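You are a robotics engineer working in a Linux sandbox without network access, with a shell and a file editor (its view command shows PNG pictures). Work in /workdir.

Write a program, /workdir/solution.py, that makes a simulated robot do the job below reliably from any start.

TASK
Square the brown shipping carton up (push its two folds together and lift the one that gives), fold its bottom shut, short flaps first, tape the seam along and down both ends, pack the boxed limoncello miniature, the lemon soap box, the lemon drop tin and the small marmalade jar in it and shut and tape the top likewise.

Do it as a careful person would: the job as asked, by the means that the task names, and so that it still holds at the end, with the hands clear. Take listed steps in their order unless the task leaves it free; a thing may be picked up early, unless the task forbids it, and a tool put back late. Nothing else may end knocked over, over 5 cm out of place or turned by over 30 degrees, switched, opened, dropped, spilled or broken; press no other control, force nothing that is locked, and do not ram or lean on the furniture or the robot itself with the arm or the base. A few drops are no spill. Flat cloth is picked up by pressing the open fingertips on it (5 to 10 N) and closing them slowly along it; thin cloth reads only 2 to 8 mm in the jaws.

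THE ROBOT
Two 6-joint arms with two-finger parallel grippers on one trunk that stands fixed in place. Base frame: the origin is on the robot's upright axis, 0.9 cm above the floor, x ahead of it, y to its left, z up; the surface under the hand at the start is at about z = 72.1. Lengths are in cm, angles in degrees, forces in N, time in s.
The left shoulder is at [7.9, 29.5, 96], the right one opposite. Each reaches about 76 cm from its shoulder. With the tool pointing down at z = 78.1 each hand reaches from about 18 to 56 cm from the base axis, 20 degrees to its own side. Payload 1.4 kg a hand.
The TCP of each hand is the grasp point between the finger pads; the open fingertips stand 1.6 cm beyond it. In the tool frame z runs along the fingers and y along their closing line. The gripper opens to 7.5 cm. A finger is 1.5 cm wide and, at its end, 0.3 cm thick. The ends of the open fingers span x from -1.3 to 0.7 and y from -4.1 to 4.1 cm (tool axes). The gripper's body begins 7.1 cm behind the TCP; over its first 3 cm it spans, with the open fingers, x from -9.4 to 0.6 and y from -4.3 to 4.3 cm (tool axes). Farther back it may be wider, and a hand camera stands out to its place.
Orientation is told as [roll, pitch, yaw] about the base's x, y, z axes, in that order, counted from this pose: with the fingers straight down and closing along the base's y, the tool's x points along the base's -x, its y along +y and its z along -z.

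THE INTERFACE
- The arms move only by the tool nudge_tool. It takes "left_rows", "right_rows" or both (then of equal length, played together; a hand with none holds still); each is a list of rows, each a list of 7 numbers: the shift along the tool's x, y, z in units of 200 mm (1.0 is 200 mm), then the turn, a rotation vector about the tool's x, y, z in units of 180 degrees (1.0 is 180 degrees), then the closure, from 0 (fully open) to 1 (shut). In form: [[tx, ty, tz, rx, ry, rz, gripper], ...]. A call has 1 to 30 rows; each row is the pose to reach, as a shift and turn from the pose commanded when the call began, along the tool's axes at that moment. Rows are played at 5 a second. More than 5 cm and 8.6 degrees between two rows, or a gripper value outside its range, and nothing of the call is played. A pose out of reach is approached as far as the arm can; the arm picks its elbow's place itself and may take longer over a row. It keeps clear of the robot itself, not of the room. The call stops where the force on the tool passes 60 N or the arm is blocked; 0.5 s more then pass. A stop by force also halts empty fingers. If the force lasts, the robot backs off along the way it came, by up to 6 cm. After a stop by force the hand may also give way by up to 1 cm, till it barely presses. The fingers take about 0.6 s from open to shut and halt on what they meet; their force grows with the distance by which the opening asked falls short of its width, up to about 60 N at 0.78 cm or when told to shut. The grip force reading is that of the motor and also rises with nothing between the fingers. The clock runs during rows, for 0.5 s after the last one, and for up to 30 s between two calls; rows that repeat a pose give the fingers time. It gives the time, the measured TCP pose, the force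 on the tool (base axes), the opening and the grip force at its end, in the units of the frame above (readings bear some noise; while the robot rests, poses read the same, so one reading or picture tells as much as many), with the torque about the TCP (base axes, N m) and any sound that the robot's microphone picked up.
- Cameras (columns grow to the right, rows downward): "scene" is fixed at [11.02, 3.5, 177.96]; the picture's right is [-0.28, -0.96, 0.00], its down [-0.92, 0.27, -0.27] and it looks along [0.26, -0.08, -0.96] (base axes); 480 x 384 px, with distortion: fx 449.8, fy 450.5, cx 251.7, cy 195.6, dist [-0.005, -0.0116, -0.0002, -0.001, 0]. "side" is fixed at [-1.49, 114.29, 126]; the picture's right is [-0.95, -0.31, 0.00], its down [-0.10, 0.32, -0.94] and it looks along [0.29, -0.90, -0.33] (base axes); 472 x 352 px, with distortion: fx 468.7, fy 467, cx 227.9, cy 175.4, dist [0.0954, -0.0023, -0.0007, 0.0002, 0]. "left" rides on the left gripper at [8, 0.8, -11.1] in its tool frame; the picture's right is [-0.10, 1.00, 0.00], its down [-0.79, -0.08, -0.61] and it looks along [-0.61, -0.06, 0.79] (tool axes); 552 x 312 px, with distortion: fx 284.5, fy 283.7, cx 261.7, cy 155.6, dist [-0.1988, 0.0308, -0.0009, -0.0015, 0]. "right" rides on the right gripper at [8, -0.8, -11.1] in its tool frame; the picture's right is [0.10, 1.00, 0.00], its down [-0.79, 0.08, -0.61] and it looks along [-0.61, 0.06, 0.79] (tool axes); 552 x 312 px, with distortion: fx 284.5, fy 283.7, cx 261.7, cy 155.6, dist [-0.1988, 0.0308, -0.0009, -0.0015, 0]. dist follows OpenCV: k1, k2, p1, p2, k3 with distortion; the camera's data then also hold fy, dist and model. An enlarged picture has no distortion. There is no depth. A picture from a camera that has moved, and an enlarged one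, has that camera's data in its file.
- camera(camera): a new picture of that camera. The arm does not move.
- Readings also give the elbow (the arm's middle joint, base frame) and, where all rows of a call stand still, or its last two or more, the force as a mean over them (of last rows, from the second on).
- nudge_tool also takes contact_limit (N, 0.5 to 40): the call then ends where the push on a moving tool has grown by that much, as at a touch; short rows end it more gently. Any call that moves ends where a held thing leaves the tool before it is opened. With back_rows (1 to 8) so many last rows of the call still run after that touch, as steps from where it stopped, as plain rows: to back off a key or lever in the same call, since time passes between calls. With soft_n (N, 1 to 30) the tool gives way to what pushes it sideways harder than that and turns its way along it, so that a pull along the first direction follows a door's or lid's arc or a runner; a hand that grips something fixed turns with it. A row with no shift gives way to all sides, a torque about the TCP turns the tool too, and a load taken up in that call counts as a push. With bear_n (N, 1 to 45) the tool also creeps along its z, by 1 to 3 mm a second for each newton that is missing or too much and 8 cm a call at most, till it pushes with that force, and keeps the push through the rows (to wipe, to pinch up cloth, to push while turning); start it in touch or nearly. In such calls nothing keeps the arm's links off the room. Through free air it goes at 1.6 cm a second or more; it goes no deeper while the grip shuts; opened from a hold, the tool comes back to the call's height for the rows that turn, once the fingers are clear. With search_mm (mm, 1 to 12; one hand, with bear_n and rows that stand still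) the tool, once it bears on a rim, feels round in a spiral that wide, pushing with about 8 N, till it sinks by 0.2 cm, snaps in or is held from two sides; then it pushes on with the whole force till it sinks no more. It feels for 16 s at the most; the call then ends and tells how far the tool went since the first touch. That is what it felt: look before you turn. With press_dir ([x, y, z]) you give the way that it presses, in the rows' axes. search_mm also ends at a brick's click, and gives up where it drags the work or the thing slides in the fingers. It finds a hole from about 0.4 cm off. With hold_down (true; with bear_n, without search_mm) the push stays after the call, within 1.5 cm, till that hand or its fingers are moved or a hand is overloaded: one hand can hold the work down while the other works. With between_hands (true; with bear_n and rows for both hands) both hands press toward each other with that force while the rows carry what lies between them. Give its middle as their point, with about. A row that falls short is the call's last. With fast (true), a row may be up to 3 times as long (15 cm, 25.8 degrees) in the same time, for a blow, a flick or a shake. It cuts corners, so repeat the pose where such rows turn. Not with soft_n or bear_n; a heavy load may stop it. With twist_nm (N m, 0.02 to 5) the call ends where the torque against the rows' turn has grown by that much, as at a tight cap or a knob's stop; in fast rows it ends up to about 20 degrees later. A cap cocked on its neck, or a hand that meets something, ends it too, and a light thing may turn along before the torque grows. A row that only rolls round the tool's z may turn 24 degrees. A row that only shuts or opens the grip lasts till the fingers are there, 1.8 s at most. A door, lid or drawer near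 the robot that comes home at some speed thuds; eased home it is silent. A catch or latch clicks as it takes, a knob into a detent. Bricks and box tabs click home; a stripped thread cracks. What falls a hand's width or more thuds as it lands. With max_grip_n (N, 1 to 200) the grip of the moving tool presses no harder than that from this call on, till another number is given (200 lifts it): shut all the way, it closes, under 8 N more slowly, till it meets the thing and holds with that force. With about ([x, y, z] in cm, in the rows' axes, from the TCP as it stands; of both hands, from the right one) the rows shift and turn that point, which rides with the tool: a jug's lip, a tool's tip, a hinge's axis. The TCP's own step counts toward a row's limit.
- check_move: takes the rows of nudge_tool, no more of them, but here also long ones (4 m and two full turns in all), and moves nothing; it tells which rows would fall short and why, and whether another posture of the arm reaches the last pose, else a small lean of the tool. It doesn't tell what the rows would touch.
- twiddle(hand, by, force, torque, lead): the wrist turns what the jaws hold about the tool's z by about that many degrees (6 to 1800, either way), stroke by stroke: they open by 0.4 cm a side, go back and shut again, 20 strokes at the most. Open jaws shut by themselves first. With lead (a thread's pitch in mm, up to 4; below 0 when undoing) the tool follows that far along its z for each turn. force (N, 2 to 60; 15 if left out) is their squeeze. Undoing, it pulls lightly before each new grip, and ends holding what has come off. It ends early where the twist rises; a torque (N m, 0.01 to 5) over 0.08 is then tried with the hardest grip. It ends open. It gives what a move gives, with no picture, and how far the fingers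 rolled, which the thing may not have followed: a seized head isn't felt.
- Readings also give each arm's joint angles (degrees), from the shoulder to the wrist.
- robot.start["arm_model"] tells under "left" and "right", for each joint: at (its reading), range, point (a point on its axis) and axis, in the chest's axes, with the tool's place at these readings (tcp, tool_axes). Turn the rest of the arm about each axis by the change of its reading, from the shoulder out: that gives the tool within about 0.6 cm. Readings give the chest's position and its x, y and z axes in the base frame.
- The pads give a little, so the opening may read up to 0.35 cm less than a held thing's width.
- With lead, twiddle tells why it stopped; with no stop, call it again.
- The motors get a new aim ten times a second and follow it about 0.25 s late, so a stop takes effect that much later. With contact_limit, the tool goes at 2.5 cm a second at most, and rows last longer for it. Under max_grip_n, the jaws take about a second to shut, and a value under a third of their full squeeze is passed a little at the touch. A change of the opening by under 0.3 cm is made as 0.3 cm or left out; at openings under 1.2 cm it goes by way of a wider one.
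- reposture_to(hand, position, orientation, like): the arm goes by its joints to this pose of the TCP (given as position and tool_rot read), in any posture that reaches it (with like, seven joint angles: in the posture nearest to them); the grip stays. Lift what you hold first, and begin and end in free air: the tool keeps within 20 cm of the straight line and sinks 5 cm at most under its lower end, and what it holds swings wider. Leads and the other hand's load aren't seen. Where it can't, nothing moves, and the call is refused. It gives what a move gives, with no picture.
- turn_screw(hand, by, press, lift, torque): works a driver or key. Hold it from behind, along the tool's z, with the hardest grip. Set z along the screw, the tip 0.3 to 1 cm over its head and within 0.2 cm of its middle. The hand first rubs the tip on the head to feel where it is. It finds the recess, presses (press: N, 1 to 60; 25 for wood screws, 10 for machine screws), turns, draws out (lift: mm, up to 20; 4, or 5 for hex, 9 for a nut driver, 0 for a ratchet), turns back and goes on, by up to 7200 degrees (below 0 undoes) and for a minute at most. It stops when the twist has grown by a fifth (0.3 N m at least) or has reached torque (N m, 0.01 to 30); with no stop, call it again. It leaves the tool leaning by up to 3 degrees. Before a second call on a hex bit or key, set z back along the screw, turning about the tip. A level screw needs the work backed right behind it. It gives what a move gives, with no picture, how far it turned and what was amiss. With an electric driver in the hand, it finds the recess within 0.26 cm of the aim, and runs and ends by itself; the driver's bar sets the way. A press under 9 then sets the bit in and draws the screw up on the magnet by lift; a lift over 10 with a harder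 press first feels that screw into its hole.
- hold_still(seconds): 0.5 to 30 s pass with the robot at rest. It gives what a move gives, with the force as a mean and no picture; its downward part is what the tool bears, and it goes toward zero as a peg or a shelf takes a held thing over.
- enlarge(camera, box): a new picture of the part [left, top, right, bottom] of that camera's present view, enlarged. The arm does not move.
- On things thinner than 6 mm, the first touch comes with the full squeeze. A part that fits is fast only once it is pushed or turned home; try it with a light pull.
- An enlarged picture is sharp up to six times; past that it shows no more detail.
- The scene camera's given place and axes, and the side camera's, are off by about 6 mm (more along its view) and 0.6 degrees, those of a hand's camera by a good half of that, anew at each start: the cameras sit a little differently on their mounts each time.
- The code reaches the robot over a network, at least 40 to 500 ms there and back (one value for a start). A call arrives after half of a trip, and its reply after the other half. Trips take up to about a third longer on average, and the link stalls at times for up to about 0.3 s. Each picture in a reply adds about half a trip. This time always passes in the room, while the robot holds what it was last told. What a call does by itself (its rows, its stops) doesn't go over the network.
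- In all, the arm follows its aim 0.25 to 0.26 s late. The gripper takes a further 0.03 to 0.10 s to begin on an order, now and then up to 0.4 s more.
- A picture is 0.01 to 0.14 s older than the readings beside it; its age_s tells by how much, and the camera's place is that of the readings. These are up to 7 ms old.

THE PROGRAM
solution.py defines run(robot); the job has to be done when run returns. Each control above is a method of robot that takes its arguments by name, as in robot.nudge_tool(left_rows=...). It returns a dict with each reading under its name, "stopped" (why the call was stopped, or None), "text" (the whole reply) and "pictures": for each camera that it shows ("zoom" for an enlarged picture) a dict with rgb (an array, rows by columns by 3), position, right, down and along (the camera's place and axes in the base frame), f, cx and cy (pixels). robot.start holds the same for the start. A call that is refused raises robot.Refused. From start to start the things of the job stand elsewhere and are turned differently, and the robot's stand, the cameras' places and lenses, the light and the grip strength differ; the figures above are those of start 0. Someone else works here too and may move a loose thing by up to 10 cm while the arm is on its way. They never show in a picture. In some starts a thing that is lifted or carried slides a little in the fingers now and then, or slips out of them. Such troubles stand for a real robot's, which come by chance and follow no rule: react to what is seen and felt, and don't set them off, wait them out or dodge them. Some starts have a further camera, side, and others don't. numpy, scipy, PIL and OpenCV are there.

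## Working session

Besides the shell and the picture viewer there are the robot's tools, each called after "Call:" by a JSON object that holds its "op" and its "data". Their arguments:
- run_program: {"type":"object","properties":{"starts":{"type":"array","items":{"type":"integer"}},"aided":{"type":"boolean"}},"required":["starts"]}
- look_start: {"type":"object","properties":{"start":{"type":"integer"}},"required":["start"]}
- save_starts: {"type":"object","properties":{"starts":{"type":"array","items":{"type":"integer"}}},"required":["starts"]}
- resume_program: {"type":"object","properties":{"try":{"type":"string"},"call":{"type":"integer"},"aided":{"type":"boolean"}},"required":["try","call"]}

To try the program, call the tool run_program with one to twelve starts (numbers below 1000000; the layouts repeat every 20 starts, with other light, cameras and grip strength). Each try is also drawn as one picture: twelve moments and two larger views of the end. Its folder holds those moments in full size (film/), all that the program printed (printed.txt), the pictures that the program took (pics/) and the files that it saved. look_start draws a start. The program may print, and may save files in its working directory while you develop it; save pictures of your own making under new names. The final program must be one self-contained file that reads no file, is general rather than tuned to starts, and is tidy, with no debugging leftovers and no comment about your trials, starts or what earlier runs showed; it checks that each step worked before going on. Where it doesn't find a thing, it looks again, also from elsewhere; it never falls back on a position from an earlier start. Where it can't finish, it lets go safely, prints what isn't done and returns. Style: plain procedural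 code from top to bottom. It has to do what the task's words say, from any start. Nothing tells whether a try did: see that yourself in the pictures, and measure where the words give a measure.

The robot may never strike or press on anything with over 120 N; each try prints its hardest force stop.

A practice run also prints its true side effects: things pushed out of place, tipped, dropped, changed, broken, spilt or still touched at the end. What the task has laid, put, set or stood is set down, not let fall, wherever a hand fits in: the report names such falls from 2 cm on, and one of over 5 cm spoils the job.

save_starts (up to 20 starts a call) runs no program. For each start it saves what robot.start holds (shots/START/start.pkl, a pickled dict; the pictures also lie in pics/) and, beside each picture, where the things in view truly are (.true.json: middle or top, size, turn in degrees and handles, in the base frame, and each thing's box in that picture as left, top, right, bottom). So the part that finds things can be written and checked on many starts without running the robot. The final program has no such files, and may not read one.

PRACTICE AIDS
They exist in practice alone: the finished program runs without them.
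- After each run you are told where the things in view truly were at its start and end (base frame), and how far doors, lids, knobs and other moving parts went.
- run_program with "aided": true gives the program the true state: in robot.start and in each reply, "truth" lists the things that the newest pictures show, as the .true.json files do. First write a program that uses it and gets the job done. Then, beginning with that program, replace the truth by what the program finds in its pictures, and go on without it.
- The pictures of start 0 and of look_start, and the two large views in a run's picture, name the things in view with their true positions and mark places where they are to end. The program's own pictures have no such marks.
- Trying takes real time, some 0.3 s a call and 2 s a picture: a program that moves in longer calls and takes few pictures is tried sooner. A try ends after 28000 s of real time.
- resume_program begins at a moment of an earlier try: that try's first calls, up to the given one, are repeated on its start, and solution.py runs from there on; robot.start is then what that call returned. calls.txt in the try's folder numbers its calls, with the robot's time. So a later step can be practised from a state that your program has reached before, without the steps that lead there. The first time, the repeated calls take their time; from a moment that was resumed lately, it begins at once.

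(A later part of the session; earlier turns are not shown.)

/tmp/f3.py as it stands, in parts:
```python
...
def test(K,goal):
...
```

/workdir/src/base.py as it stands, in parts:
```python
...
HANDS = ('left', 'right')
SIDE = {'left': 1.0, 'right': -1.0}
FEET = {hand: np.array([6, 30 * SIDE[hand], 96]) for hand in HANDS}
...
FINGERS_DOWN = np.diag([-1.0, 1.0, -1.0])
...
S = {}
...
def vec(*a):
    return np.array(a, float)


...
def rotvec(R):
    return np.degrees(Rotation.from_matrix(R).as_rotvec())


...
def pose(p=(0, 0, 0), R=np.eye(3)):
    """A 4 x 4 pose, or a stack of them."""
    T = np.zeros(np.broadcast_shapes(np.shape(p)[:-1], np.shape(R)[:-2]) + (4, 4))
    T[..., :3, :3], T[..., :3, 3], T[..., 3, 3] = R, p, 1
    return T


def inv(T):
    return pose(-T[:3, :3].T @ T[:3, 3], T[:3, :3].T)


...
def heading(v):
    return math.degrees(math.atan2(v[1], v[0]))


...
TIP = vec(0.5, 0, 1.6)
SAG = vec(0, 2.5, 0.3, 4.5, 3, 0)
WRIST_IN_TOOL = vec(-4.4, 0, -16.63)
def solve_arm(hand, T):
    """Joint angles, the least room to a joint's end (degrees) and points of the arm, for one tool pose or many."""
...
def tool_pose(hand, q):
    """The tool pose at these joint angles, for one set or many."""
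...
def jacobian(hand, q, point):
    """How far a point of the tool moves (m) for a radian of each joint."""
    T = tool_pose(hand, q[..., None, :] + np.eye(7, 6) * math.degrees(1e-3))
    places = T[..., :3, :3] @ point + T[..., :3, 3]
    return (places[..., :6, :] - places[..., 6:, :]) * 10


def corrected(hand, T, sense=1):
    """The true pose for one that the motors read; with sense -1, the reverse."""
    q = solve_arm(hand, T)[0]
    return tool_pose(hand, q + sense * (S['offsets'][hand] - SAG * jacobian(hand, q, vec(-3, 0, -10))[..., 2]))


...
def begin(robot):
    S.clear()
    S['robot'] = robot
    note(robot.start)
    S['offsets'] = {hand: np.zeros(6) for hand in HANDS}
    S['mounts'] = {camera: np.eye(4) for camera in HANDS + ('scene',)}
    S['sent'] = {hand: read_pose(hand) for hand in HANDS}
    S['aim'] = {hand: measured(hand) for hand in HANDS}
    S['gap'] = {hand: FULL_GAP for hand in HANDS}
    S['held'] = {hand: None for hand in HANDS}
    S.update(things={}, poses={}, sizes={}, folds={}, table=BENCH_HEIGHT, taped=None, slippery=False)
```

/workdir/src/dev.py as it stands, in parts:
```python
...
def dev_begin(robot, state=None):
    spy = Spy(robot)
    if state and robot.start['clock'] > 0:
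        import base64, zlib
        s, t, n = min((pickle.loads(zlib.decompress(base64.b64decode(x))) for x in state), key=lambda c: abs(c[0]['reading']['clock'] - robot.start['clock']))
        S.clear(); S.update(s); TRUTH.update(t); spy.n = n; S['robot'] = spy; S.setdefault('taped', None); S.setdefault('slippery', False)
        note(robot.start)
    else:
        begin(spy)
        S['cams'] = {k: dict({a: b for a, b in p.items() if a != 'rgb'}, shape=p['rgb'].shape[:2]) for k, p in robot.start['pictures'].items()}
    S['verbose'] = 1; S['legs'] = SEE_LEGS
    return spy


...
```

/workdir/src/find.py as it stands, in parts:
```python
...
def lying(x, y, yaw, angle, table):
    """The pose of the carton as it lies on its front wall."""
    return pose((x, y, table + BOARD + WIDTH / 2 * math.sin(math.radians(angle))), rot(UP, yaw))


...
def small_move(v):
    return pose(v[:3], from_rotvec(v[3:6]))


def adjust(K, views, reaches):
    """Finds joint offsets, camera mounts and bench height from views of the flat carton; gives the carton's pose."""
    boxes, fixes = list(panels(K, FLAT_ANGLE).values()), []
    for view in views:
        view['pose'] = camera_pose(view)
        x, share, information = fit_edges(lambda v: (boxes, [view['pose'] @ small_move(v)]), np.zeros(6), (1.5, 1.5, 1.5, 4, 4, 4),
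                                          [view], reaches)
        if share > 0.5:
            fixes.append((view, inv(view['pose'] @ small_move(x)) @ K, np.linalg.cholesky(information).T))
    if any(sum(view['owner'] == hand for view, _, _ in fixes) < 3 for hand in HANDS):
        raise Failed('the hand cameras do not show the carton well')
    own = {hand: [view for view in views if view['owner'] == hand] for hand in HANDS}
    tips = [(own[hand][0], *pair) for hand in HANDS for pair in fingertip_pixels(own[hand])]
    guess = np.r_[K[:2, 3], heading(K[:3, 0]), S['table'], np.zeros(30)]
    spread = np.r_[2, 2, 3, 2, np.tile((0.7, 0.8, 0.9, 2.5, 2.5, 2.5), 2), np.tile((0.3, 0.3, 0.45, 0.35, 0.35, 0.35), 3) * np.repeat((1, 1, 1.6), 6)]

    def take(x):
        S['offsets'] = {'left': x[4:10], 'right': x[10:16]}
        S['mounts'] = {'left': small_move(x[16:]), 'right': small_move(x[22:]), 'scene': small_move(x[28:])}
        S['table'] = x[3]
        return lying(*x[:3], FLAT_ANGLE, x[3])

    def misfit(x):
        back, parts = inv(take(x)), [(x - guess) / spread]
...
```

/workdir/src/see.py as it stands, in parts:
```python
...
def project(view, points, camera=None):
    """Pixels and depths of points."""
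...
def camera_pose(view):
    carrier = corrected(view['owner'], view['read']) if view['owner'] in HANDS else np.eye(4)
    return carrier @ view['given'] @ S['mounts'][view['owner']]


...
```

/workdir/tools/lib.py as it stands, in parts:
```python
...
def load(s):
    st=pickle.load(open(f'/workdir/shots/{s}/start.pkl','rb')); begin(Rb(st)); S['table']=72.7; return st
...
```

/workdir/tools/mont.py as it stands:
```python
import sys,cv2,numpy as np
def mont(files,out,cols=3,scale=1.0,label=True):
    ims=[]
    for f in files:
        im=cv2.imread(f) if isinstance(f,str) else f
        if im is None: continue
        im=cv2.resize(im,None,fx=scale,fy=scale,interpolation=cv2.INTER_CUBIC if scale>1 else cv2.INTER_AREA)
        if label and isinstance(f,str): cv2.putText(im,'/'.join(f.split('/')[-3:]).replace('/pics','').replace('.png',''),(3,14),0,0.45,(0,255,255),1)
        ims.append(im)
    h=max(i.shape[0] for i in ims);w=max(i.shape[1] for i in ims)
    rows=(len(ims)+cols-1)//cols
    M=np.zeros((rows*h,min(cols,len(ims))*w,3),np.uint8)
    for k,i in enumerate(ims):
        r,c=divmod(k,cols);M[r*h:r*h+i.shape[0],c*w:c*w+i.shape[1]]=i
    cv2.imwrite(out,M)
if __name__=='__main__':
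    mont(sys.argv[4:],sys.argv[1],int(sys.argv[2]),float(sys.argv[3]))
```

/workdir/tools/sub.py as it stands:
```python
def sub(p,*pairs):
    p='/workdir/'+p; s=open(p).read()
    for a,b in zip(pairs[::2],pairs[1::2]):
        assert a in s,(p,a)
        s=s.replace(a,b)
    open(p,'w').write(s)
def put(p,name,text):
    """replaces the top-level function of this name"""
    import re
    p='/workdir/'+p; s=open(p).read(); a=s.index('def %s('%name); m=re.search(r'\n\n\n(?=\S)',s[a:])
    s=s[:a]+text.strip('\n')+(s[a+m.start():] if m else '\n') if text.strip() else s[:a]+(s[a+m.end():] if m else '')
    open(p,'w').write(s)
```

```bash
cd /workdir && cat > /tmp/c7.py <<'E'
import os; os.environ['OMP_NUM_THREADS']=os.environ['OPENBLAS_NUM_THREADS']='1'
exec(open('/workdir/tools/lib.py').read())
load(15)
def linear(run):
    """linearise: unknown x(34) + per view joint noise"""
    fixes,tips,K,Kt,tab,offs,mounts,table=pickle.load(open('/tmp/cal_%s.pkl'%run,'rb'))
    fixes=[f for f in fixes if f[3]>0.5]
    mv=lambda M:np.r_[M[:3,3],rotvec(M[:3,:3])]
    x0=np.r_[K[:2,3],heading(K[:3,0]),table,offs['left'],offs['right'],mv(mounts['left']),mv(mounts['right']),mv(mounts['scene']),np.zeros(6)]
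    sag=SAG.copy()
    def mis(x):
        S['offsets']={'left':x[4:10],'right':x[10:16]}; S['mounts']={'left':small_move(x[16:]),'right':small_move(x[22:]),'scene':small_move(x[28:])}
        SAG[:]=sag+x[34:40]
        back=inv(lying(*x[:3],2,x[3])); p=[mv(seen@back@camera_pose(v)) for v,seen,I,q in fixes]
        p+=[project(v,t,v['given']@S['mounts'][v['owner']])[0]-px for v,t,px in tips]
        SAG[:]=sag
        return np.concatenate(p)
    r=mis(x0); J=np.column_stack([(mis(x0+d*0.01)-r)/0.01 for d in np.eye(len(x0))])
    qs=[solve_arm(v['owner'],v['read'])[0] if v['owner'] in HANDS else None for v,*_ in fixes]
    return dict(run=run,x0=x0,r=r,J=J,I=[f[2] for f in fixes],own=[f[0]['owner'] for f in fixes],q=qs,true=np.r_[Kt[:2,3],heading(Kt[:3,0]),Kt[2,3]-K[2,3]+table],tab=tab)
D=[linear(f[9:-4]) for f in sorted(glob.glob('/tmp/cal_*.pkl'))]
pickle.dump(D,open('/tmp/lin.pkl','wb'))
E
python3 /tmp/c7.py; cat > /tmp/c8.py <<'E'
import pickle,numpy as np
from scipy.linalg import block_diag
np.set_printoptions(precision=2,suppress=True,linewidth=200)
D=pickle.load(open('/tmp/lin.pkl','rb'))
def solve(d,js=(0.7,0.8,0.9,2.5,2.5,2.5),noise=np.zeros(6),fixed=False,sag=1e-3,sag0=np.zeros(6),mean=np.zeros(6),robust=True,tipw=1,ms=(1,1,1.6)):
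    spread=np.r_[2,2,3,2,np.tile(js,2),np.tile((0.3,0.3,0.45,0.35,0.35,0.35),3)*np.repeat(ms,6),np.ones(6)*sag]
    g=np.r_[d['true'],mean,mean,np.zeros(18),sag0]
    spread[:4]=(0.05,0.05,0.2,0.05) if fixed else 50
    Cs=[]
    for k,(I,o) in enumerate(zip(d['I'],d['own'])):
        C=np.linalg.inv(I)
        if o!='scene':
            Jq=d['J'][6*k:6*k+6,(4 if o=='left' else 10):][:,:6]*noise; C=C+Jq@Jq.T
        Cs.append(C)
    C=block_diag(*Cs,np.eye(len(d['r'])-6*len(Cs))/tipw**2); W=np.linalg.cholesky(np.linalg.inv(C)).T
    A=np.vstack([np.diag(1/spread),W@d['J']]); b=np.r_[(g-d['x0'])/spread,-W@d['r']]; w=np.ones(len(b))
    for _ in range(12 if robust else 1):
        H=(A.T*w)@A; dx=np.linalg.solve(H,A.T@(w*b)); e=A@dx-b; w=1/np.sqrt(1+(e/2)**2)
    cost=(4*(np.sqrt(1+(e/2)**2)-1)).sum()
    ev=cost+0.5*np.linalg.slogdet(H)[1]+np.log(spread).sum()+0.5*np.linalg.slogdet(C)[1]
    return d['x0']+dx,cost,ev,np.linalg.inv(H)
if __name__=='__main__':
  for d in D:
    x,c,_,P=solve(d); y,c2,_,_=solve(d,fixed=True)
    print(d['run'][:3],d['run'][9:],x[:4]-d['true'],'%.0f %.0f'%(c,c2),y[4:16].round(1),y[28:34].round(1),'%.1f'%(d['true'][3]-d['tab']))
  print(np.sqrt(np.diag(P))[:16])
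E
python3 /tmp/c8.py
```

```text
099 1 [-1.01 -0.27 -0.4  -0.45] 28 60 [-0.4 -0.9  0.7  0.3 -1.5 -2.1 -0.6 -2.   0.7  0.9 -1.1  1.3] [-0.1 -0.   0.1  0.2 -0.2  0.3] 0.0
099 10 [-1.43 -0.34 -0.96  0.05] 30 81 [ 0.8 -1.1 -0.   1.9  1.7 -0.6  0.2 -1.1 -0.1  3.   1.2 -0.8] [ 0.   0.1  0.  -0.6  0.1  0.2] 0.0
099 11 [ 0.11 -0.52 -0.36 -0.46] 35 51 [ 0.1 -1.3  0.5 -1.2  0.4  5.2  0.1 -2.1  1.1 -1.1 -0.  -3.8] [ 0.2 -0.1  0.6  0.1  0.4  0.1] 0.0
099 12 [-0.61  0.12 -0.42 -0.69] 35 62 [ 0.3 -1.4  1.  -0.   2.4  0.9  0.2 -2.1  0.6  0.3 -1.  -3. ] [ 0.1 -0.3  1.3  0.2  0.3 -0.2] -0.0
099 13 [ 0.42  0.45  0.49 -0.38] 39 55 [-0.3 -0.8  0.4 -0.3  0.6 -3.2 -0.1 -1.7  1.  -2.  -0.2  1. ] [-0.   0.  -0.  -0.2 -0.1 -0.2] 0.1
099 14 [-0.17  0.14 -0.19 -0.34] 43 48 [-0.4 -1.3  0.2  0.3 -1.  -1.  -0.6 -1.9  1.  -0.6 -0.3  2.6] [ 0.1  0.   1.  -0.1 -0.1 -0.4] 0.0
099 16 [ 0.99  0.65  0.58 -0.36] 35 76 [-0.2 -1.4  0.2 -1.3  0.6 -3.   0.2 -1.7  0.9 -3.3 -0.3 -2.5] [-0.2  0.  -0.  -0.1 -0.4  0.3] 0.1
099 18 [ 0.08 -0.89 -1.68 -0.53] 72 107 [ 1.4 -1.7  0.6 -3.8  0.3 -0.8 -0.1 -2.   1.2 -1.3  1.   2.5] [ 0.1 -0.2  0.3  0.4  0.2  0.4] 0.0
099 19 [-0.31  0.99  1.63 -0.02] 77 102 [-0.6  0.5 -2.2  5.2  2.4 -3.9  0.3 -1.6  0.7 -0.9  0.3 -0.6] [-0.2  0.2  0.6 -0.5 -0.7 -0.2] 0.0
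099 3 [-0.35 -0.03 -0.14 -0.23] 22 29 [-0.  -1.5  0.7  0.1  0.3 -0.3 -0.1 -1.6  0.4  0.1 -0.3  0.2] [-0.2  0.1  0.3 -0.1 -0.6  0.1] 0.0
099 4 [-0.29 -0.84 -1.05 -0.42] 40 67 [ 0.6 -1.6  0.8 -2.1 -0.4 -2.1 -0.9 -1.9  0.6  0.4 -0.6  0.7] [-0.1  0.1  0.1 -0.2 -0.4  0.5] 0.0
099 5 [ 0.21  0.64  0.58 -0.32] 29 44 [ 0.3 -0.9 -0.5  1.3  2.7  0.8 -0.6 -1.3  0.7 -1.4 -1.3  1.5] [ 0.3 -0.1  0.3  0.4  0.5  0.1] 0.0
104 117 [-0.35 -2.1  -2.57 -0.26] 123 209 [ 1.7 -1.   0.7 -5.4 -1.4  1.1 -1.5 -1.8  0.5  1.9  2.3  2.8] [ 0.1 -0.   0.3 -0.   0.2  0.5] 0.0
105 103 [-0.43 -0.25 -0.07 -0.38] 21 32 [-0.1 -1.5  0.5  0.4  0.2 -0.6 -0.1 -1.9  0.7 -0.1 -0.3  0.3] [-0.1  0.1 -0.7 -0.3 -0.1 -0.1] 0.0
105 108 [-1.22 -0.64 -1.36 -0.06] 40 98 [ 1.6 -1.2  0.4 -0.1  2.6 -1.2 -1.5 -1.1  0.2  2.9 -2.   0.6] [-0.1  0.  -0.2  0.1 -0.3  0.4] -0.0
105 109 [-0.1   0.74  0.92 -0.61] 43 68 [-0.5 -0.7 -0.2  1.6  2.  -1.5  0.4 -2.   1.6 -2.2  0.9  0.3] [ 0.1 -0.   0.3 -0.2  0.2 -0.2] 0.1
105 110 [-1.46 -0.51 -0.98 -0.08] 27 80 [ 0.7 -1.1 -0.1  1.9  1.9 -0.4  0.2 -1.2 -0.1  3.   1.2 -1.6] [-0.1  0.  -0.4 -0.3 -0.3 -0.5] 0.0
105 112 [-0.31  0.14  0.15 -0.3 ] 18 21 [-0.2 -0.4  0.   0.1  1.6  0.3 -0.1 -1.  -0.4  0.5 -0.8 -3.3] [-0.1 -0.2 -0.   0.7 -0.1  0.6] 0.0
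105 117 [-0.42 -2.36 -3.29 -0.05] 82 191 [ 2.  -1.1  0.1 -4.9 -1.7  0.  -2.1 -1.6  0.4  2.1  2.3  3.6] [ 0.2 -0.   0.5  0.1  0.4  1.7] 0.0
107 103 [-0.28 -0.07 -0.11 -0.41] 27 35 [-0.  -1.4  0.3  0.6  0.3 -0.4 -0.3 -1.8  0.5  0.  -0.3  0.1] [-0.1  0.1 -0.7 -0.3 -0.1 -0.1] 0.0
107 107 [-0.32  0.55  0.14 -0.39] 41 56 [-0.6 -0.6 -0.4  2.6  1.9  0.   0.3 -2.   1.  -0.9  0.6  0.4] [ 0.2  0.  -0.1  0.   0.6  0.1] -0.0
107 108 [-1.26 -0.64 -1.48 -0.17] 45 106 [ 1.6 -1.1  0.3 -0.1  2.6 -1.4 -1.6 -1.2  0.5  2.8 -2.   0.5] [-0.2  0.  -0.2  0.1 -0.3  0.6] -0.0
107 109 [-0.03  0.99  1.05 -0.52] 39 74 [-0.5 -0.4 -0.5  1.9  2.1 -1.4  0.8 -1.6  1.  -1.9  1.   0.5] [ 0.1 -0.   0.3 -0.1  0.1 -0.3] 0.1
107 110 [-1.41 -0.41 -0.97 -0.06] 34 86 [ 0.9 -0.8 -0.2  2.   1.9 -0.5  0.2 -1.1  0.2  2.6  1.1 -0.7] [-0.1  0.1 -0.4 -0.3 -0.3 -0.5] 0.0
107 112 [-0.5  -0.06 -0.53 -0.6 ] 32 45 [ 0.3 -1.   0.1  0.4  2.1  0.3  0.1 -2.3  0.8  0.1 -1.  -3.2] [-0.1 -0.2  0.   0.7 -0.2  0.5] 0.0
107 113 [ 0.44  0.62  0.34 -0.48] 33 50 [-0.2 -0.6  0.  -0.1  0.3 -3.4 -0.1 -2.   1.5 -2.2 -0.2  1.2] [ 0.1 -0.3  1.   0.3  0.1  0. ] 0.1
107 114 [-0.3   0.2   0.1  -0.33] 49 56 [-0.4 -1.   0.   0.2 -0.9 -0.9 -0.6 -2.3  1.3 -0.8 -0.4  2.3] [ 0.2 -0.4  2.   0.7  0.4  0.2] 0.0
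107 115 [ 0.01  1.03  1.54 -0.53] 50 79 [-1.6 -0.3 -1.1  4.3 -0.7 -1.3 -0.1 -1.9  1.4 -1.7 -0.5  0.5] [-0.2 -0.1 -0.3  0.1 -0.4 -0.4] 0.0
107 116 [ 0.97  0.58  0.5  -0.32] 38 77 [-0.1 -1.3  0.2 -1.5  0.6 -2.8  0.3 -1.8  1.  -3.5 -0.2 -2.6] [ 0.1 -0.2  1.7  0.3  0.2 -0.2] -0.0
107 117 [-0.46 -2.23 -3.55 -0.23] 60 168 [ 2.1 -1.4  0.3 -4.8 -1.3 -0.3 -2.1 -1.8  0.4  2.1  2.3  3.5] [ 0.2 -0.1  0.4  0.2  0.4  1.7] 0.0
107 118 [-0.   -0.8  -1.07 -0.47] 43 64 [ 1.4 -1.7  0.5 -3.6  0.5 -0.3  0.1 -1.8  1.1 -1.3  0.9  1.9] [-0.1 -0.3  0.4  0.8 -0.5 -0.5] 0.0
[0.08 0.13 0.26 0.12 0.12 0.23 0.28 0.22 0.15 0.39 0.21 0.29 0.32 0.28 0.07 0.36]
```

```bash
cd /workdir && python3 - <<'E'
t=open('/tmp/c7.py').read()
t=t.replace("load(15)\n","load(15)\nold=corrected; X={}\ndef corrected(hand,T,sense=1):\n    B,E=X[hand]; return pose(FEET[hand])@B@pose(-FEET[hand])@old(hand,T)@E\n")
t=t.replace("mv(mounts['scene']),np.zeros(6)]","mv(mounts['scene']),np.zeros(30)]")
t=t.replace("        SAG[:]=sag+x[34:40]\n","        SAG[:]=sag+x[34:40]; X.update(left=(small_move(x[40:]),small_move(x[46:])),right=(small_move(x[52:]),small_move(x[58:])))\n")
open('/tmp/c7.py','w').write(t)
t=open('/tmp/c8.py').read()
t=t.replace("ms=(1,1,1.6)):","ms=(1,1,1.6),ex=(0,0,0,0)):").replace("np.ones(6)*sag]","np.ones(6)*sag,np.tile(np.repeat(ex,12//len(ex)),2)+1e-3]").replace("np.zeros(18),sag0]","np.zeros(18),sag0,np.zeros(24)]")
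t=t[:t.index("if __name__")]+'''def test(name,**k):
    R=[solve(d,**k) for d in D]; E=np.array([r[0][:4]-d['true'] for r,d in zip(R,D)])
    F=[solve(d,fixed=True,**k) for d in D]
    print('%-28s'%name,'mean',E.mean(0),'sd',E.std(0),'cost %.1f ev %.1f | fixed cost %.1f ev %.1f'%(*np.mean([r[1:3] for r in R],0),*np.mean([r[1:3] for r in F],0))); return R,F
'''
open('/tmp/c8.py','w').write(t)
E
python3 /tmp/c7.py; cd /tmp; OMP_NUM_THREADS=1 python3 - <<'E'
from c8 import *
test('plain')
test('base shift',ex=(1,0,0,0))
test('base rot',ex=(0,1,0,0))
test('tool shift',ex=(0,0,1,0))
test('tool rot',ex=(0,0,0,2))
test('base shift+tool shift',ex=(1,0,1,0))
test('sag',sag=2)
test('noise',noise=np.array([.1,.1,.1,.2,.2,.2]))
test('all',ex=(1,1,1,2),sag=2)
E
```

```text
plain                        mean [-0.32 -0.16 -0.42 -0.34] sd [0.61 0.87 1.21 0.19] cost 42.9 ev -28.7 | fixed cost 76.6 ev -19.3
base shift                   mean [-0.17  0.18 -0.07 -0.1 ] sd [0.44 0.37 0.28 0.28] cost 37.4 ev -29.0 | fixed cost 38.2 ev -46.3
base rot                     mean [-0.18 -0.09 -0.24 -0.16] sd [0.64 0.89 1.24 0.14] cost 35.8 ev -29.8 | fixed cost 63.3 ev -25.9
tool shift                   mean [-0.38 -0.12 -0.43 -0.33] sd [0.59 0.82 1.15 0.19] cost 38.4 ev -19.2 | fixed cost 68.4 ev -13.1
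tool rot                     mean [-0.33 -0.17 -0.45 -0.34] sd [0.6  0.87 1.2  0.18] cost 40.9 ev -22.1 | fixed cost 74.2 ev -13.0
base shift+tool shift        mean [-0.21  0.21 -0.08 -0.09] sd [0.43 0.37 0.28 0.27] cost 32.9 ev -19.5 | fixed cost 33.7 ev -36.8
sag                          mean [-0.21 -0.21 -0.44 -0.49] sd [0.6  0.88 1.21 0.2 ] cost 38.4 ev -30.1 | fixed cost 70.4 ev -22.0
noise                        mean [-0.17 -0.14 -0.35 -0.4 ] sd [0.6  0.77 1.08 0.16] cost 23.0 ev -23.4 | fixed cost 42.8 ev -26.5
all                          mean [-0.11  0.16 -0.03  0.01] sd [0.46 0.39 0.34 0.31] cost 23.3 ev -14.0 | fixed cost 24.1 ev -31.1
```

```bash
cd /tmp; OMP_NUM_THREADS=1 python3 - <<'E'
from c8 import *
R,F=test('base shift',ex=(1.5,0,0,0),js=(1.5,1.5,1.5,3,3,3),sag=1)
X=np.array([f[0] for f in F])
print('sag',X[:,34:40].mean(0),X[:,34:40].std(0))
for d,x in zip(D,X): print(d['run'][:3],'%4s'%d['run'][9:],x[4:10].round(1),x[40:43].round(1),'|',x[10:16].round(1),x[52:55].round(1))
for o,b in ((4,40),(10,52)):
    A=np.c_[X[:,o:o+6],np.ones(len(X))]; c=np.linalg.lstsq(A,X[:,b:b+3],rcond=None)[0]; print(c.T, (A@c-X[:,b:b+3]).std(0), X[:,b:b+3].std(0))
print(X[:,4:16].mean(0),X[:,4:16].std(0))
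E
```

```text
base shift                   mean [-0.12  0.22 -0.06 -0.04] sd [0.44 0.47 0.32 0.39] cost 32.1 ev -26.9 | fixed cost 32.9 ev -43.5
sag [-0.   -1.13 -0.05  0.35  0.31  0.02] [0.   0.34 0.4  0.3  0.31 0.04]
099    1 [-0.7 -0.3 -0.3  1.1 -1.6 -2.2] [ 0.2  0.1 -0.6] | [-0.6 -0.5  1.   0.2 -1.1  1.6] [ 0.9 -0.1  0.6]
099   10 [ 0.2  0.1 -0.4  1.8  1.7 -1. ] [ 0.3 -0.2  0.2] | [ 0.6 -0.5  0.3  2.7  1.2 -0.6] [ 1.4 -0.2  0.1]
099   11 [-0.4 -0.3 -0.  -1.5  0.4  5. ] [-0.7  0.3  0.4] | [-0.2 -1.1  1.2 -1.7 -0.1 -4.1] [-0.1  0.3  0.6]
099   12 [ 0.2 -0.3  0.8 -0.3  2.3  0.8] [ 0.2 -0.1  0.5] | [ 0.6 -0.6  1.6 -1.5 -1.  -2.7] [ 0.5 -0.3  1. ]
099   13 [ 0.   0.6  0.4 -0.4  0.6 -3.1] [ 0.3 -0.1  0.5] | [ 0.2 -0.7  0.9 -2.7 -0.2  1.3] [-0.5 -0.2  0.5]
099   14 [-0.2 -0.6  0.2  0.4 -0.9 -0.9] [0.2 0.1 0. ] | [-0.1 -0.8  1.  -0.9 -0.4  3. ] [ 0.1 -0.4  0.4]
099   16 [-0.1 -0.9  0.6 -1.4  0.6 -3. ] [-0.4 -0.3  0.3] | [ 0.4 -1.   0.6 -3.7 -0.2 -2.4] [-1.1 -0.2  0.5]
099   18 [-0.1 -0.5 -0.1 -4.3  0.2 -1.5] [-1.9 -0.   0.4] | [ 0.2 -0.9  1.5 -2.2  0.9  2.3] [ 0.  -0.   0.7]
099   19 [ 0.6  0.9 -1.5  5.6  2.2 -3.2] [1.8 0.  0.2] | [-0.1 -1.2  0.5 -0.9  0.3 -0.6] [-0.2  0.1  0.1]
099    3 [-0.  -0.4  0.5 -0.1  0.2 -0.3] [ 0.1 -0.   0.4] | [-0.1 -0.9  0.5 -0.2 -0.4  0.3] [ 0.3 -0.   0.3]
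099    4 [-0.1 -0.4  0.4 -2.6 -0.4 -2.5] [-0.9  0.2  0.5] | [-0.6 -0.8  0.9  0.2 -0.5  0.9] [0.4 0.1 0.4]
099    5 [ 0.5  0.3 -0.5  1.3  2.7  0.9] [ 0.3 -0.1  0.5] | [-0.3 -0.3  0.1 -1.4 -1.3  1.8] [-0.3 -0.4  0.4]
104  117 [-0.4  1.6  0.3 -7.5 -1.6  0. ] [-2.   0.5  1.7] | [-0.3 -0.9  1.1  1.2  2.3  3.2] [1.1 0.4 0.4]
105  103 [ 0.1  0.1  0.3 -0.1  0.2 -0.6] [0.2 0.2 0.8] | [-0.3 -1.   1.3 -0.8 -0.3  0.2] [0.3 0.2 0.4]
105  108 [ 0.5 -0.8  0.2 -0.2  2.6 -1.7] [-0.1 -0.3 -0. ] | [-0.7 -0.8  1.   2.3 -2.   0.8] [ 1.6 -0.2  0.2]
105  109 [-0.2 -0.7  0.3  2.   2.1 -1.4] [ 0.7 -0.5  0.1] | [ 0.  -1.   1.4 -2.8  1.   0.2] [-0.2  0.2  0.7]
105  110 [ 0.3 -0.4 -0.2  1.9  1.8 -0.7] [ 0.5 -0.   0.2] | [ 0.6 -1.1  1.3  2.2  1.2 -1. ] [ 1.7  0.  -0. ]
105  112 [-0.5 -0.2  0.5 -0.1  1.5 -0.2] [-0.1 -0.4  0.4] | [ 0.  -0.6  0.4 -0.5 -0.9 -3. ] [ 0.4 -0.1  0.5]
105  117 [-0.6 -0.7 -0.5 -5.1 -1.5 -0.6] [-2.4  0.4  0.1] | [-0.  -1.4  1.2  1.5  2.3  3.6] [1.2 0.4 0.2]
107  103 [ 0.1 -0.1  0.1  0.2  0.3 -0.4] [0.1 0.2 0.4] | [ 0.1 -0.6  1.  -0.9 -0.3  0.5] [ 0.2 -0.2  0.5]
107  107 [-0.6  0.1  0.3  2.7  1.8  0.2] [ 0.5 -0.5  0.2] | [ 0.5 -1.2  1.3 -1.4  0.5  0.7] [ 0.2 -0.3  0.4]
107  108 [ 0.3 -0.1 -0.5 -0.4  2.6 -1.9] [-0.4 -0.4  0.3] | [-1.  -0.7  0.9  2.1 -2.   0.3] [ 1.5 -0.   0.3]
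107  109 [-0.   0.1  0.   2.   2.1 -1.2] [ 0.8 -0.5  0.3] | [ 0.3 -0.6  1.1 -2.7  1.1  0.3] [-0.3  0.   0.7]
107  110 [ 0.4  0.5 -0.4  1.8  1.8 -0.7] [ 0.5 -0.1  0.4] | [ 0.7 -0.5  0.5  2.7  1.1 -0.5] [ 1.5 -0.2  0.1]
107  112 [-0.5 -0.6 -0.2  1.2  1.9 -0.3] [-0.6 -0.5 -0.3] | [ 0.1 -1.2  1.9 -1.4 -1.  -3.2] [ 0.5 -0.   0.7]
107  113 [-0.3  0.8  0.4 -0.5  0.3 -3.7] [ 0.1 -0.3  0.8] | [ 0.4 -0.8  0.9 -2.4 -0.2  1.7] [-0.5 -0.4  0.5]
107  114 [-0.5 -0.4 -0.3  0.5 -0.9 -1. ] [ 0.  -0.1 -0.1] | [-0.5 -0.8  2.  -2.3 -0.3  2.5] [ 0.2 -0.   0.8]
107  115 [-0.4  0.9 -0.6  3.8 -0.9 -0.7] [1.5 0.4 0.7] | [-0.2 -0.5  0.7 -2.1 -0.5  0.8] [-0.4 -0.2  0.6]
107  116 [-0.3 -0.6  0.1 -1.1  0.5 -3. ] [-0.6 -0.4  0.1] | [-0.  -0.9  1.  -4.2 -0.1 -2.9] [-1.1  0.1  0.6]
107  117 [-1.  -0.2 -0.4 -5.2 -1.4 -1. ] [-2.7  0.2  0.4] | [ 0.2 -1.   1.   1.6  2.3  3.5] [1.2 0.1 0.3]
107  118 [ 0.5 -0.8 -0.1 -4.3  0.4 -1. ] [-1.2  0.2  0.4] | [ 0.  -1.1  1.6 -2.2  0.9  1.8] [0.1 0.2 0.6]
[[ 0.72  0.28  0.54  0.37 -0.16 -0.    0.15]
 [ 0.46  0.06 -0.09 -0.01 -0.23  0.07  0.21]
 [ 0.25  0.53  0.27 -0.07 -0.    0.03  0.43]] [0.14 0.09 0.14] [1.   0.29 0.38]
[[ 0.06  0.27  0.6   0.41 -0.01 -0.01  0.24]
 [-0.49 -0.05  0.07  0.    0.22 -0.06 -0.15]
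 [-0.07  0.47  0.36 -0.07  0.02 -0.01  0.42]] [0.07 0.06 0.08] [0.75 0.21 0.24]
[-0.1  -0.11 -0.02 -0.28  0.7  -0.99 -0.01 -0.83  1.03 -0.71  0.07  0.34] [0.4  0.59 0.47 2.74 1.35 1.58 0.41 0.26 0.44 1.91 1.13 2.04]
```

```bash
cd /tmp; cat > c9.py <<'E'
import os; os.environ['OMP_NUM_THREADS']=os.environ['OPENBLAS_NUM_THREADS']='1'
os.environ['PARTS']='base'
exec(open('/workdir/tools/lib.py').read())
import pickle
from scipy.linalg import block_diag
np.set_printoptions(precision=2,suppress=True,linewidth=200)
D=[d for d in pickle.load(open('/tmp/lin.pkl','rb'))]
def solve(d,ref=(35,28,80),js=(0.4,0.4,0.4,2.3,1.5,2),noise=np.zeros(6),fixed=False,g0=np.zeros(64),free=0.0,tipw=1,ms=(1,1,1.6),bs=0.1,infl=1):
    M=np.eye(64)
    for h,o,b in (('left',4,40),('right',10,52)):
        q=solve_arm(h,pose(vec(*ref)*(1,SIDE[h],1),FINGERS_DOWN))[0]
        M[b:b+3,o:o+6]=-jacobian(h,q,np.zeros(3)).T*100*math.pi/180
    spread=np.r_[2,2,3,2,np.tile(js,2),np.tile((0.3,0.3,0.45,0.35,0.35,0.35),3)*np.repeat(ms,6),np.ones(6)*(1e-3+free),np.tile(np.repeat((bs,0,0,0),3),2)+1e-3]
    g=g0.copy(); g[:4]=d['true']; spread[:4]=(0.05,0.05,0.2,0.05) if fixed else 50
    Cs=[]
    for k,(I,o) in enumerate(zip(d['I'],d['own'])):
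        C=np.linalg.inv(I)*infl
        if o!='scene':
            Jq=d['J'][6*k:6*k+6,(4 if o=='left' else 10):][:,:6]*noise; C=C+Jq@Jq.T
        Cs.append(C)
    C=block_diag(*Cs,np.eye(len(d['r'])-6*len(Cs))/tipw**2); W=np.linalg.cholesky(np.linalg.inv(C)).T
    A=np.vstack([np.diag(1/spread),W@d['J']@M]); b=np.r_[g/spread,W@(d['J']@d['x0']-d['r'])]; w=np.ones(len(b))
    for _ in range(8):
        H=(A.T*w)@A; x=np.linalg.solve(H,A.T@(w*b)); e=A@x-b; w=1/np.sqrt(1+(e/2)**2)
    cost=(4*(np.sqrt(1+(e/2)**2)-1)).sum()
    return x,cost,cost+0.5*np.linalg.slogdet(H)[1]+np.log(spread).sum()+0.5*np.linalg.slogdet(C)[1]
S['offsets']={h:np.zeros(6) for h in HANDS}
def test(name,**k):
    R=[solve(d,**k) for d in D]; E=np.array([r[0][:4]-d['true'] for r,d in zip(R,D)])
    F=[solve(d,fixed=True,**k) for d in D]
    print('%-20s'%name,'mean',E.mean(0),'sd',E.std(0),'cost %.1f ev %.1f | fixed %.1f ev %.1f'%(*np.mean([r[1:3] for r in R],0),*np.mean([r[1:3] for r in F],0))); return R,F
def learn(idx,n=25,**k):
    g0=np.zeros(64)
    for _ in range(n):
        X=np.array([solve(d,fixed=True,g0=g0,**{**k,'free':0.5,'bs':0.2})[0] for d in D]); g0[idx]+=1.5*(X.mean(0)-g0)[idx]
    return g0
if __name__=='__main__':
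    test('plain')
    for name,idx in (('sag',np.r_[34:40]),('sag+base',np.r_[34:43,52:55]),('all',np.r_[4:28,34:43,52:55])):
        g0=learn(idx); print(g0[idx]); test(name,g0=g0)
    for ref in ((31,28,80),(39,28,80),(35,20,80),(35,12,80),(35,28,76),(35,28,85),(35,28,90)): test(str(ref),ref=ref,g0=g0)
E
python3 c9.py
```

```text
plain                mean [-0.31 -0.05 -0.15 -0.61] sd [0.06 0.09 0.24 0.09] cost 45.4 ev -32.1 | fixed 61.3 ev -40.2
[-0.   -2.08 -0.03  0.08  0.36  0.27]
sag                  mean [-0.1  -0.09 -0.19 -0.3 ] sd [0.07 0.08 0.23 0.08] cost 40.6 ev -36.7 | fixed 45.4 ev -55.6
[-0.   -1.76  0.31  0.5   1.42  0.14  0.02  0.28  0.28  0.2  -0.06  0.49]
sag+base             mean [-0.01  0.   -0.05  0.  ] sd [0.06 0.08 0.23 0.08] cost 37.4 ev -39.8 | fixed 38.3 ev -62.4
[-0.17  0.2  -0.11 -0.33  0.67 -1.1  -0.   -0.67  1.07 -0.8   0.07  0.32 -0.11  0.04  0.03 -0.09  0.22  0.08  0.1  -0.08  0.07 -0.25 -0.01  0.02 -0.   -1.53  0.02  0.58  1.35  0.21 -0.07  0.27  0.33
  0.13 -0.06  0.49]
all                  mean [-0.01  0.01 -0.02  0.  ] sd [0.05 0.08 0.23 0.08] cost 34.5 ev -42.6 | fixed 35.4 ev -65.2
(31, 28, 80)         mean [ 0.01  0.02 -0.    0.02] sd [0.05 0.09 0.23 0.08] cost 34.6 ev -42.5 | fixed 35.5 ev -65.0
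(39, 28, 80)         mean [-0.04 -0.   -0.04 -0.01] sd [0.05 0.07 0.23 0.08] cost 34.5 ev -42.6 | fixed 35.4 ev -65.3
(35, 20, 80)         mean [-0.03  0.05 -0.01  0.  ] sd [0.07 0.21 0.25 0.08] cost 35.9 ev -41.5 | fixed 38.3 ev -62.6
(35, 12, 80)         mean [-0.08  0.09 -0.02  0.  ] sd [0.12 0.32 0.31 0.08] cost 38.5 ev -39.2 | fixed 42.8 ev -58.4
(35, 28, 76)         mean [-0.01  0.01 -0.03 -0.02] sd [0.05 0.08 0.23 0.08] cost 34.6 ev -42.5 | fixed 35.5 ev -65.1
(35, 28, 85)         mean [-0.02  0.   -0.02  0.03] sd [0.05 0.08 0.23 0.08] cost 34.6 ev -42.6 | fixed 35.5 ev -65.1
(35, 28, 90)         mean [-0.04  0.   -0.03  0.05] sd [0.06 0.08 0.23 0.08] cost 34.6 ev -42.5 | fixed 35.6 ev -64.9
```

```bash
cd /tmp; cat > c10.py <<'E'
__name__='x'
exec(open('/tmp/c9.py').read())
def G(s): 
    g=np.zeros(64); g[34:40]=vec(*s)-SAG; return g
ref=(38,29,80)
for s in ((0,.7,.6,5,4.4,0),(0,.5,.3,4.6,3.4,0),(0,.5,.5,4.6,4.6,0),(0,.7,.7,4.8,4.8,4.8),(0,1,0.3,4.8,4,0),(0,0,0,4.5,4.5,0)): test(str(s),g0=G(s),ref=ref,bs=0)
g=G((0,.5,.5,4.6,4.6,0))
for js in ((.4,.4,.4,2.3,1.5,2),(.4,.6,.7,2.3,1.5,2),(.7,.8,.9,2.5,2.5,2.5)): test(str(js),g0=g,js=js,ref=ref,bs=0)
js=(.4,.6,.7,2.3,1.5,2)
for n in (0.03,0.06,.1): test('noise %g'%n,g0=g,js=js,ref=ref,bs=0,noise=n*vec(1,1,1,2,2,2))
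for b in (0.1,0.2): test('bs %g'%b,g0=g,js=js,ref=ref,bs=b)
R,F=test('x',g0=g,js=js,ref=ref,bs=0); print(vec(*[r[1] for r in R]).round())
E
python3 c10.py
```

```text
(0, 0.7, 0.6, 5, 4.4, 0) mean [-0.22 -0.02 -0.21 -0.41] sd [0.06 0.06 0.24 0.09] cost 44.5 ev -33.9 | fixed 61.1 ev -42.6
(0, 0.5, 0.3, 4.6, 3.4, 0) mean [-0.16 -0.02 -0.23 -0.33] sd [0.07 0.06 0.24 0.09] cost 45.6 ev -32.9 | fixed 57.6 ev -46.0
(0, 0.5, 0.5, 4.6, 4.6, 0) mean [-0.19 -0.02 -0.23 -0.37] sd [0.07 0.06 0.23 0.09] cost 44.9 ev -33.5 | fixed 59.2 ev -44.5
(0, 0.7, 0.7, 4.8, 4.8, 4.8) mean [-0.23 -0.02 -0.22 -0.42] sd [0.07 0.06 0.23 0.09] cost 43.9 ev -34.5 | fixed 61.4 ev -42.3
(0, 1, 0.3, 4.8, 4, 0) mean [-0.21 -0.02 -0.22 -0.42] sd [0.07 0.06 0.24 0.09] cost 43.8 ev -34.5 | fixed 60.6 ev -43.0
(0, 0, 0, 4.5, 4.5, 0) mean [-0.09 -0.03 -0.27 -0.25] sd [0.08 0.06 0.24 0.09] cost 48.3 ev -30.2 | fixed 56.1 ev -47.4
(0.4, 0.4, 0.4, 2.3, 1.5, 2) mean [-0.19 -0.02 -0.23 -0.37] sd [0.07 0.06 0.23 0.09] cost 44.9 ev -33.5 | fixed 59.2 ev -44.5
(0.4, 0.6, 0.7, 2.3, 1.5, 2) mean [-0.17 -0.02 -0.21 -0.38] sd [0.07 0.06 0.23 0.09] cost 43.0 ev -33.9 | fixed 57.0 ev -45.1
(0.7, 0.8, 0.9, 2.5, 2.5, 2.5) mean [-0.17 -0.03 -0.23 -0.38] sd [0.08 0.07 0.23 0.09] cost 40.9 ev -32.6 | fixed 54.7 ev -43.8
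noise 0.03           mean [-0.17 -0.02 -0.24 -0.38] sd [0.07 0.06 0.23 0.08] cost 36.4 ev -35.3 | fixed 49.6 ev -47.2
noise 0.06           mean [-0.16 -0.03 -0.26 -0.37] sd [0.07 0.06 0.23 0.08] cost 28.9 ev -33.8 | fixed 40.5 ev -47.0
noise 0.1            mean [-0.14 -0.03 -0.28 -0.36] sd [0.07 0.06 0.24 0.07] cost 22.9 ev -28.3 | fixed 32.4 ev -43.3
bs 0.1               mean [-0.15 -0.08 -0.18 -0.35] sd [0.06 0.06 0.23 0.08] cost 38.4 ev -37.4 | fixed 44.7 ev -54.9
bs 0.2               mean [-0.13 -0.09 -0.14 -0.32] sd [0.07 0.07 0.23 0.09] cost 36.4 ev -38.1 | fixed 39.0 ev -57.7
x                    mean [-0.17 -0.02 -0.21 -0.38] sd [0.07 0.06 0.23 0.09] cost 43.0 ev -33.9 | fixed 57.0 ev -45.1
[ 31.  33.  43.  35.  39.  37.  33.  64.  87.  20.  37.  34. 109.  17.  40.  47.  41.  22.  89.  23.  51.  45.  34.  34.  37.  32.  41.  51.  33.  54.  40.]
```

```bash
cd /workdir && grep -n "corrected(\|FEET" src/*.py tools/sim.py tools/dry.py | cut -c1-170; cat tools/sim.py | head -60
```

```text
src/base.py:11:FEET = {hand: np.array([6, 30 * SIDE[hand], 96]) for hand in HANDS}
src/base.py:117:    side, foot = SIDE[hand], FEET[hand]
src/base.py:202:    wrist = FEET[hand] + 2 * out + UPPER_ARM * upper + FOREARM * fore + WRIST_LINK * link
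src/base.py:212:    out = (T[..., :3, 3] - FEET[hand]) * vec(1, 1, 0)
src/base.py:227:def corrected(hand, T, sense=1):
src/base.py:291:    return corrected(hand, read_pose(hand))
src/base.py:336:            steps = inv(S['sent'][hand]) @ corrected(hand, aim, -1)
src/base.py:342:            S['aim'][hand], S['sent'][hand], S['gap'][hand] = aim[-1], corrected(hand, aim[-1], -1), gaps[hand]
src/close.py:6:    away = places[:, :2] - FEET['left'][:2]
src/find.py:114:    S['aim'] = {hand: corrected(hand, S['sent'][hand]) for hand in HANDS}
src/pack.py:56:    spots = spots[(np.linalg.norm(spots[:, :2] - FEET['right'][:2], axis=1) < 53) & (np.linalg.norm(spots[:, :2] - FEET['left'][:2], axis=1) < 64)]
src/pack.py:131:                              -np.linalg.norm(places[:, :3, 3] - FEET[hand], axis=1) / 3) for hand in HANDS], 0)
src/plan.py:45:    for place in FEET.values():
src/see.py:37:    carrier = corrected(view['owner'], view['read']) if view['owner'] in HANDS else np.eye(4)
"""stand-in world for planning tests: exec after lib.py"""
import inspect as _i
LOG=[]
def _who():
    f=sys._getframe(2)
    while f.f_code.co_name in('choose','choose_pair','best_hand','<dictcomp>','<listcomp>'): f=f.f_back
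    return f.f_code.co_name
def dbg_choice(hand,path,settings):
    room,free=clearance(hand,path,**settings); CAND.append((_who(),hand,free.min(),room.min(),path[0]))
CAND=[]
_travel=travel
def travel(hand,goal,*a,**kw):
    c=[(sum(apart(goal,x[4]))-0.01*min(x[2],x[3]/6),x) for x in CAND if x[1]==hand]
    if c and min(k for k,x in c)<20:
        LOG.append(min(c,key=lambda k:k[0])[1][:4]); CAND[:]=[x for x in CAND if x[1]!=hand and x[0] in('push_flaps','lay_carton','bend_over')]
    _travel(hand,goal,*a,**kw)
class Ideal:
    def __init__(s,st): s.start=st; s.n=0
    def __getattr__(s,n):
        def c(**k):
            s.n+=1; r=dict(s.start); r['text']='clock'; r['heard']='rip'+' snap'*(sys._getframe(3).f_locals.get('tilt',0)>0)
            for h in HANDS:
                T=S['sent'][h]; r[h+'_position']=list(T[:3,3]); r[h+'_tool_rot']=list(Rotation.from_matrix(T[:3,:3]@FINGERS_DOWN).as_euler('xyz',degrees=True)); r[h+'_finger_gap']=S['gap'][h]
            return r
        return c
def nothing(*a,**k): return ''
shot=true_carton=checkpoint=fl=dbg=look=nothing
def see_carton(*a,**k): return S['carton']
def see_flat_carton(*a,**k): park(*HANDS)
def seek(name,*a,**k): return S['poses'][name]
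def world(s,things=True):
    V,T,L=survey_of(s); S['robot']=Ideal(S['robot'].start); TRUTH.clear(); TRUTH.update(T); z=S['table']=L['ctr'][2]; LOG.clear()
    F,(yaw,d)=pickle.load(open(f'/workdir/tools/sv{s}.pkl','rb')); S['edge']=toward(yaw),d
    S['sizes']=dict(GOODS)
    if things:
        for n in GOODS: note_thing(n,true_good(n))
        for n in ('leaflet','board'): note_thing(n,F[n])
        note_thing('gun',gun0() if 'blue tape gun' in TRUTH else F['gun'])
    note_carton(*opened(pose(L['ctr'],rot(UP,L['yaw'])),2)); park(*HANDS)
def top_view(extra=()):
    im=np.full(MAP.shape[:2]+(3,),255,np.uint8); n,d=S['edge']; t=np.cross(UP,n); cv2.line(im,mp(d*n+100*t),mp(d*n-100*t),(255,0,255),1)
    for y in (30,-30): cv2.circle(im,mp((6,y)),105,(0,200,0),1)
    for b in boxes_but('carton')+[PLATE]: cv2.polylines(im,[cv2.convexHull(np.array([mp(p) for p in at(b[0],CUBE*b[1])]))],True,(0,0,0),1)
    for pts,c in extra: cv2.polylines(im,[cv2.convexHull(np.array([mp(p) for p in pts]))],True,c,1)
    return im
def tape_shows(e): return True
_n=[0]
def rips_heard(): _n[0]+=9; return _n[0]
look_at_legs=nothing
check_loads=nothing
def grip_force(h): return 5
_roller_now=roller_now
def roller_now():
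    f=sys._getframe(1)
    return at(f.f_locals['G'],ROLLER) if f.f_code.co_name=='roll' else _roller_now()
glance_at=nothing
```

```bash
cd /workdir && cp -r src /tmp/src_before_cal && cat > /tmp/e.py <<'E'
exec(open('tools/sub.py').read())
sub('src/base.py',
"side, foot = SIDE[hand], FEET[hand]","side, foot = SIDE[hand], FEET[hand] + S['shifts'][hand]",
"wrist = FEET[hand] + 2 * out","wrist = FEET[hand] + S['shifts'][hand] + 2 * out",
"SAG = vec(0, 2.5, 0.3, 4.5, 3, 0)","SAG = vec(0, 0.8, 0.6, 4.8, 4.4, 0)",
'''def corrected(hand, T, sense=1):
    """The true pose for one that the motors read; with sense -1, the reverse."""
    q = solve_arm(hand, T)[0]
    return tool_pose(hand, q + sense * (S['offsets'][hand] - SAG * jacobian(hand, q, vec(-3, 0, -10))[..., 2]))
''','''def joint_errors(hand, q):
    """How far the joints truly are from what their motors read: by their offsets and by the weight of the hand."""
    return S['offsets'][hand] - SAG * jacobian(hand, q, vec(-3, 0, -10))[..., 2]


def corrected(hand, T):
    """The true pose for one that the motors read."""
    q = solve_arm(hand, pose(S['shifts'][hand]) @ T)[0]
    return tool_pose(hand, q + joint_errors(hand, q))


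def as_read(hand, T):
    """What the motors read at a true pose."""
    q = solve_arm(hand, T)[0]
    return pose(-S['shifts'][hand]) @ tool_pose(hand, q - joint_errors(hand, q))
''',
"@ corrected(hand, aim, -1)","@ as_read(hand, aim)",
"corrected(hand, aim[-1], -1)","as_read(hand, aim[-1])",
"    S['offsets'] = {hand: np.zeros(6) for hand in HANDS}\n","    S['offsets'], S['shifts'] = dict.fromkeys(HANDS, np.zeros(6)), dict.fromkeys(HANDS, np.zeros(3))\n")
sub('src/find.py',
'''    guess = np.r_[K[:2, 3], heading(K[:3, 0]), S['table'], np.zeros(30)]
    spread = np.r_[2, 2, 3, 2, np.tile((0.7, 0.8, 0.9, 2.5, 2.5, 2.5), 2), np.tile((0.3, 0.3, 0.45, 0.35, 0.35, 0.35), 3) * np.repeat((1, 1, 1.6), 6)]
''','''    arm, mount = vec(0.45, 0.6, 0.7, 2.5, 1.8, 2.2, 0.15, 0.15, 0.15), vec(0.3, 0.3, 0.45, 0.35, 0.35, 0.35)
    guess, spread = np.r_[K[:2, 3], heading(K[:3, 0]), S['table'], np.zeros(36)], np.r_[2, 2, 3, 2, arm, mount, arm, mount, 1.6 * mount]
''',
'''        S['offsets'] = {'left': x[4:10], 'right': x[10:16]}
        S['mounts'] = {'left': small_move(x[16:]), 'right': small_move(x[22:]), 'scene': small_move(x[28:])}
        S['table'] = x[3]
''','''        note_errors('left', x[4:])
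        note_errors('right', x[19:])
        S['table'], S['mounts']['scene'] = x[3], small_move(x[34:])
''',
'''def adjust(K, views, reaches):''','''def note_errors(hand, errors):
    """Joint offsets, shift and camera mount of an arm. In front of its shoulder, the offsets turn the hand but leave it in place."""
    q = solve_arm(hand, pose((38, 29 * SIDE[hand], 80), FINGERS_DOWN) + pose(S['shifts'][hand]) - np.eye(4))[0]
    S['offsets'][hand], S['mounts'][hand] = errors[:6], small_move(errors[9:])
    S['shifts'][hand] = errors[6:9] + (tool_pose(hand, q) - tool_pose(hand, q + errors[:6]))[:3, 3]


def adjust(K, views, reaches):''')
sub('src/dev.py',"S.setdefault('taped', None);","S.setdefault('taped', None); S.setdefault('shifts', dict.fromkeys(HANDS, np.zeros(3)));")
E
python3 /tmp/e.py; PARTS=base python3 - <<'E'
exec(open('/workdir/tools/lib.py').read())
S['offsets']=dict.fromkeys(HANDS,np.zeros(6));S['shifts']=dict.fromkeys(HANDS,np.zeros(3))
for h in HANDS: print(solve_arm(h,pose((38,29*SIDE[h],80),FINGERS_DOWN))[0])
E
```

```text
[  1.57366405  31.44773584 107.38628054  41.16598362  90.
   1.57366405]
[  1.57366405  31.44773584 107.38628054  41.16598362  90.
   1.57366405]
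```

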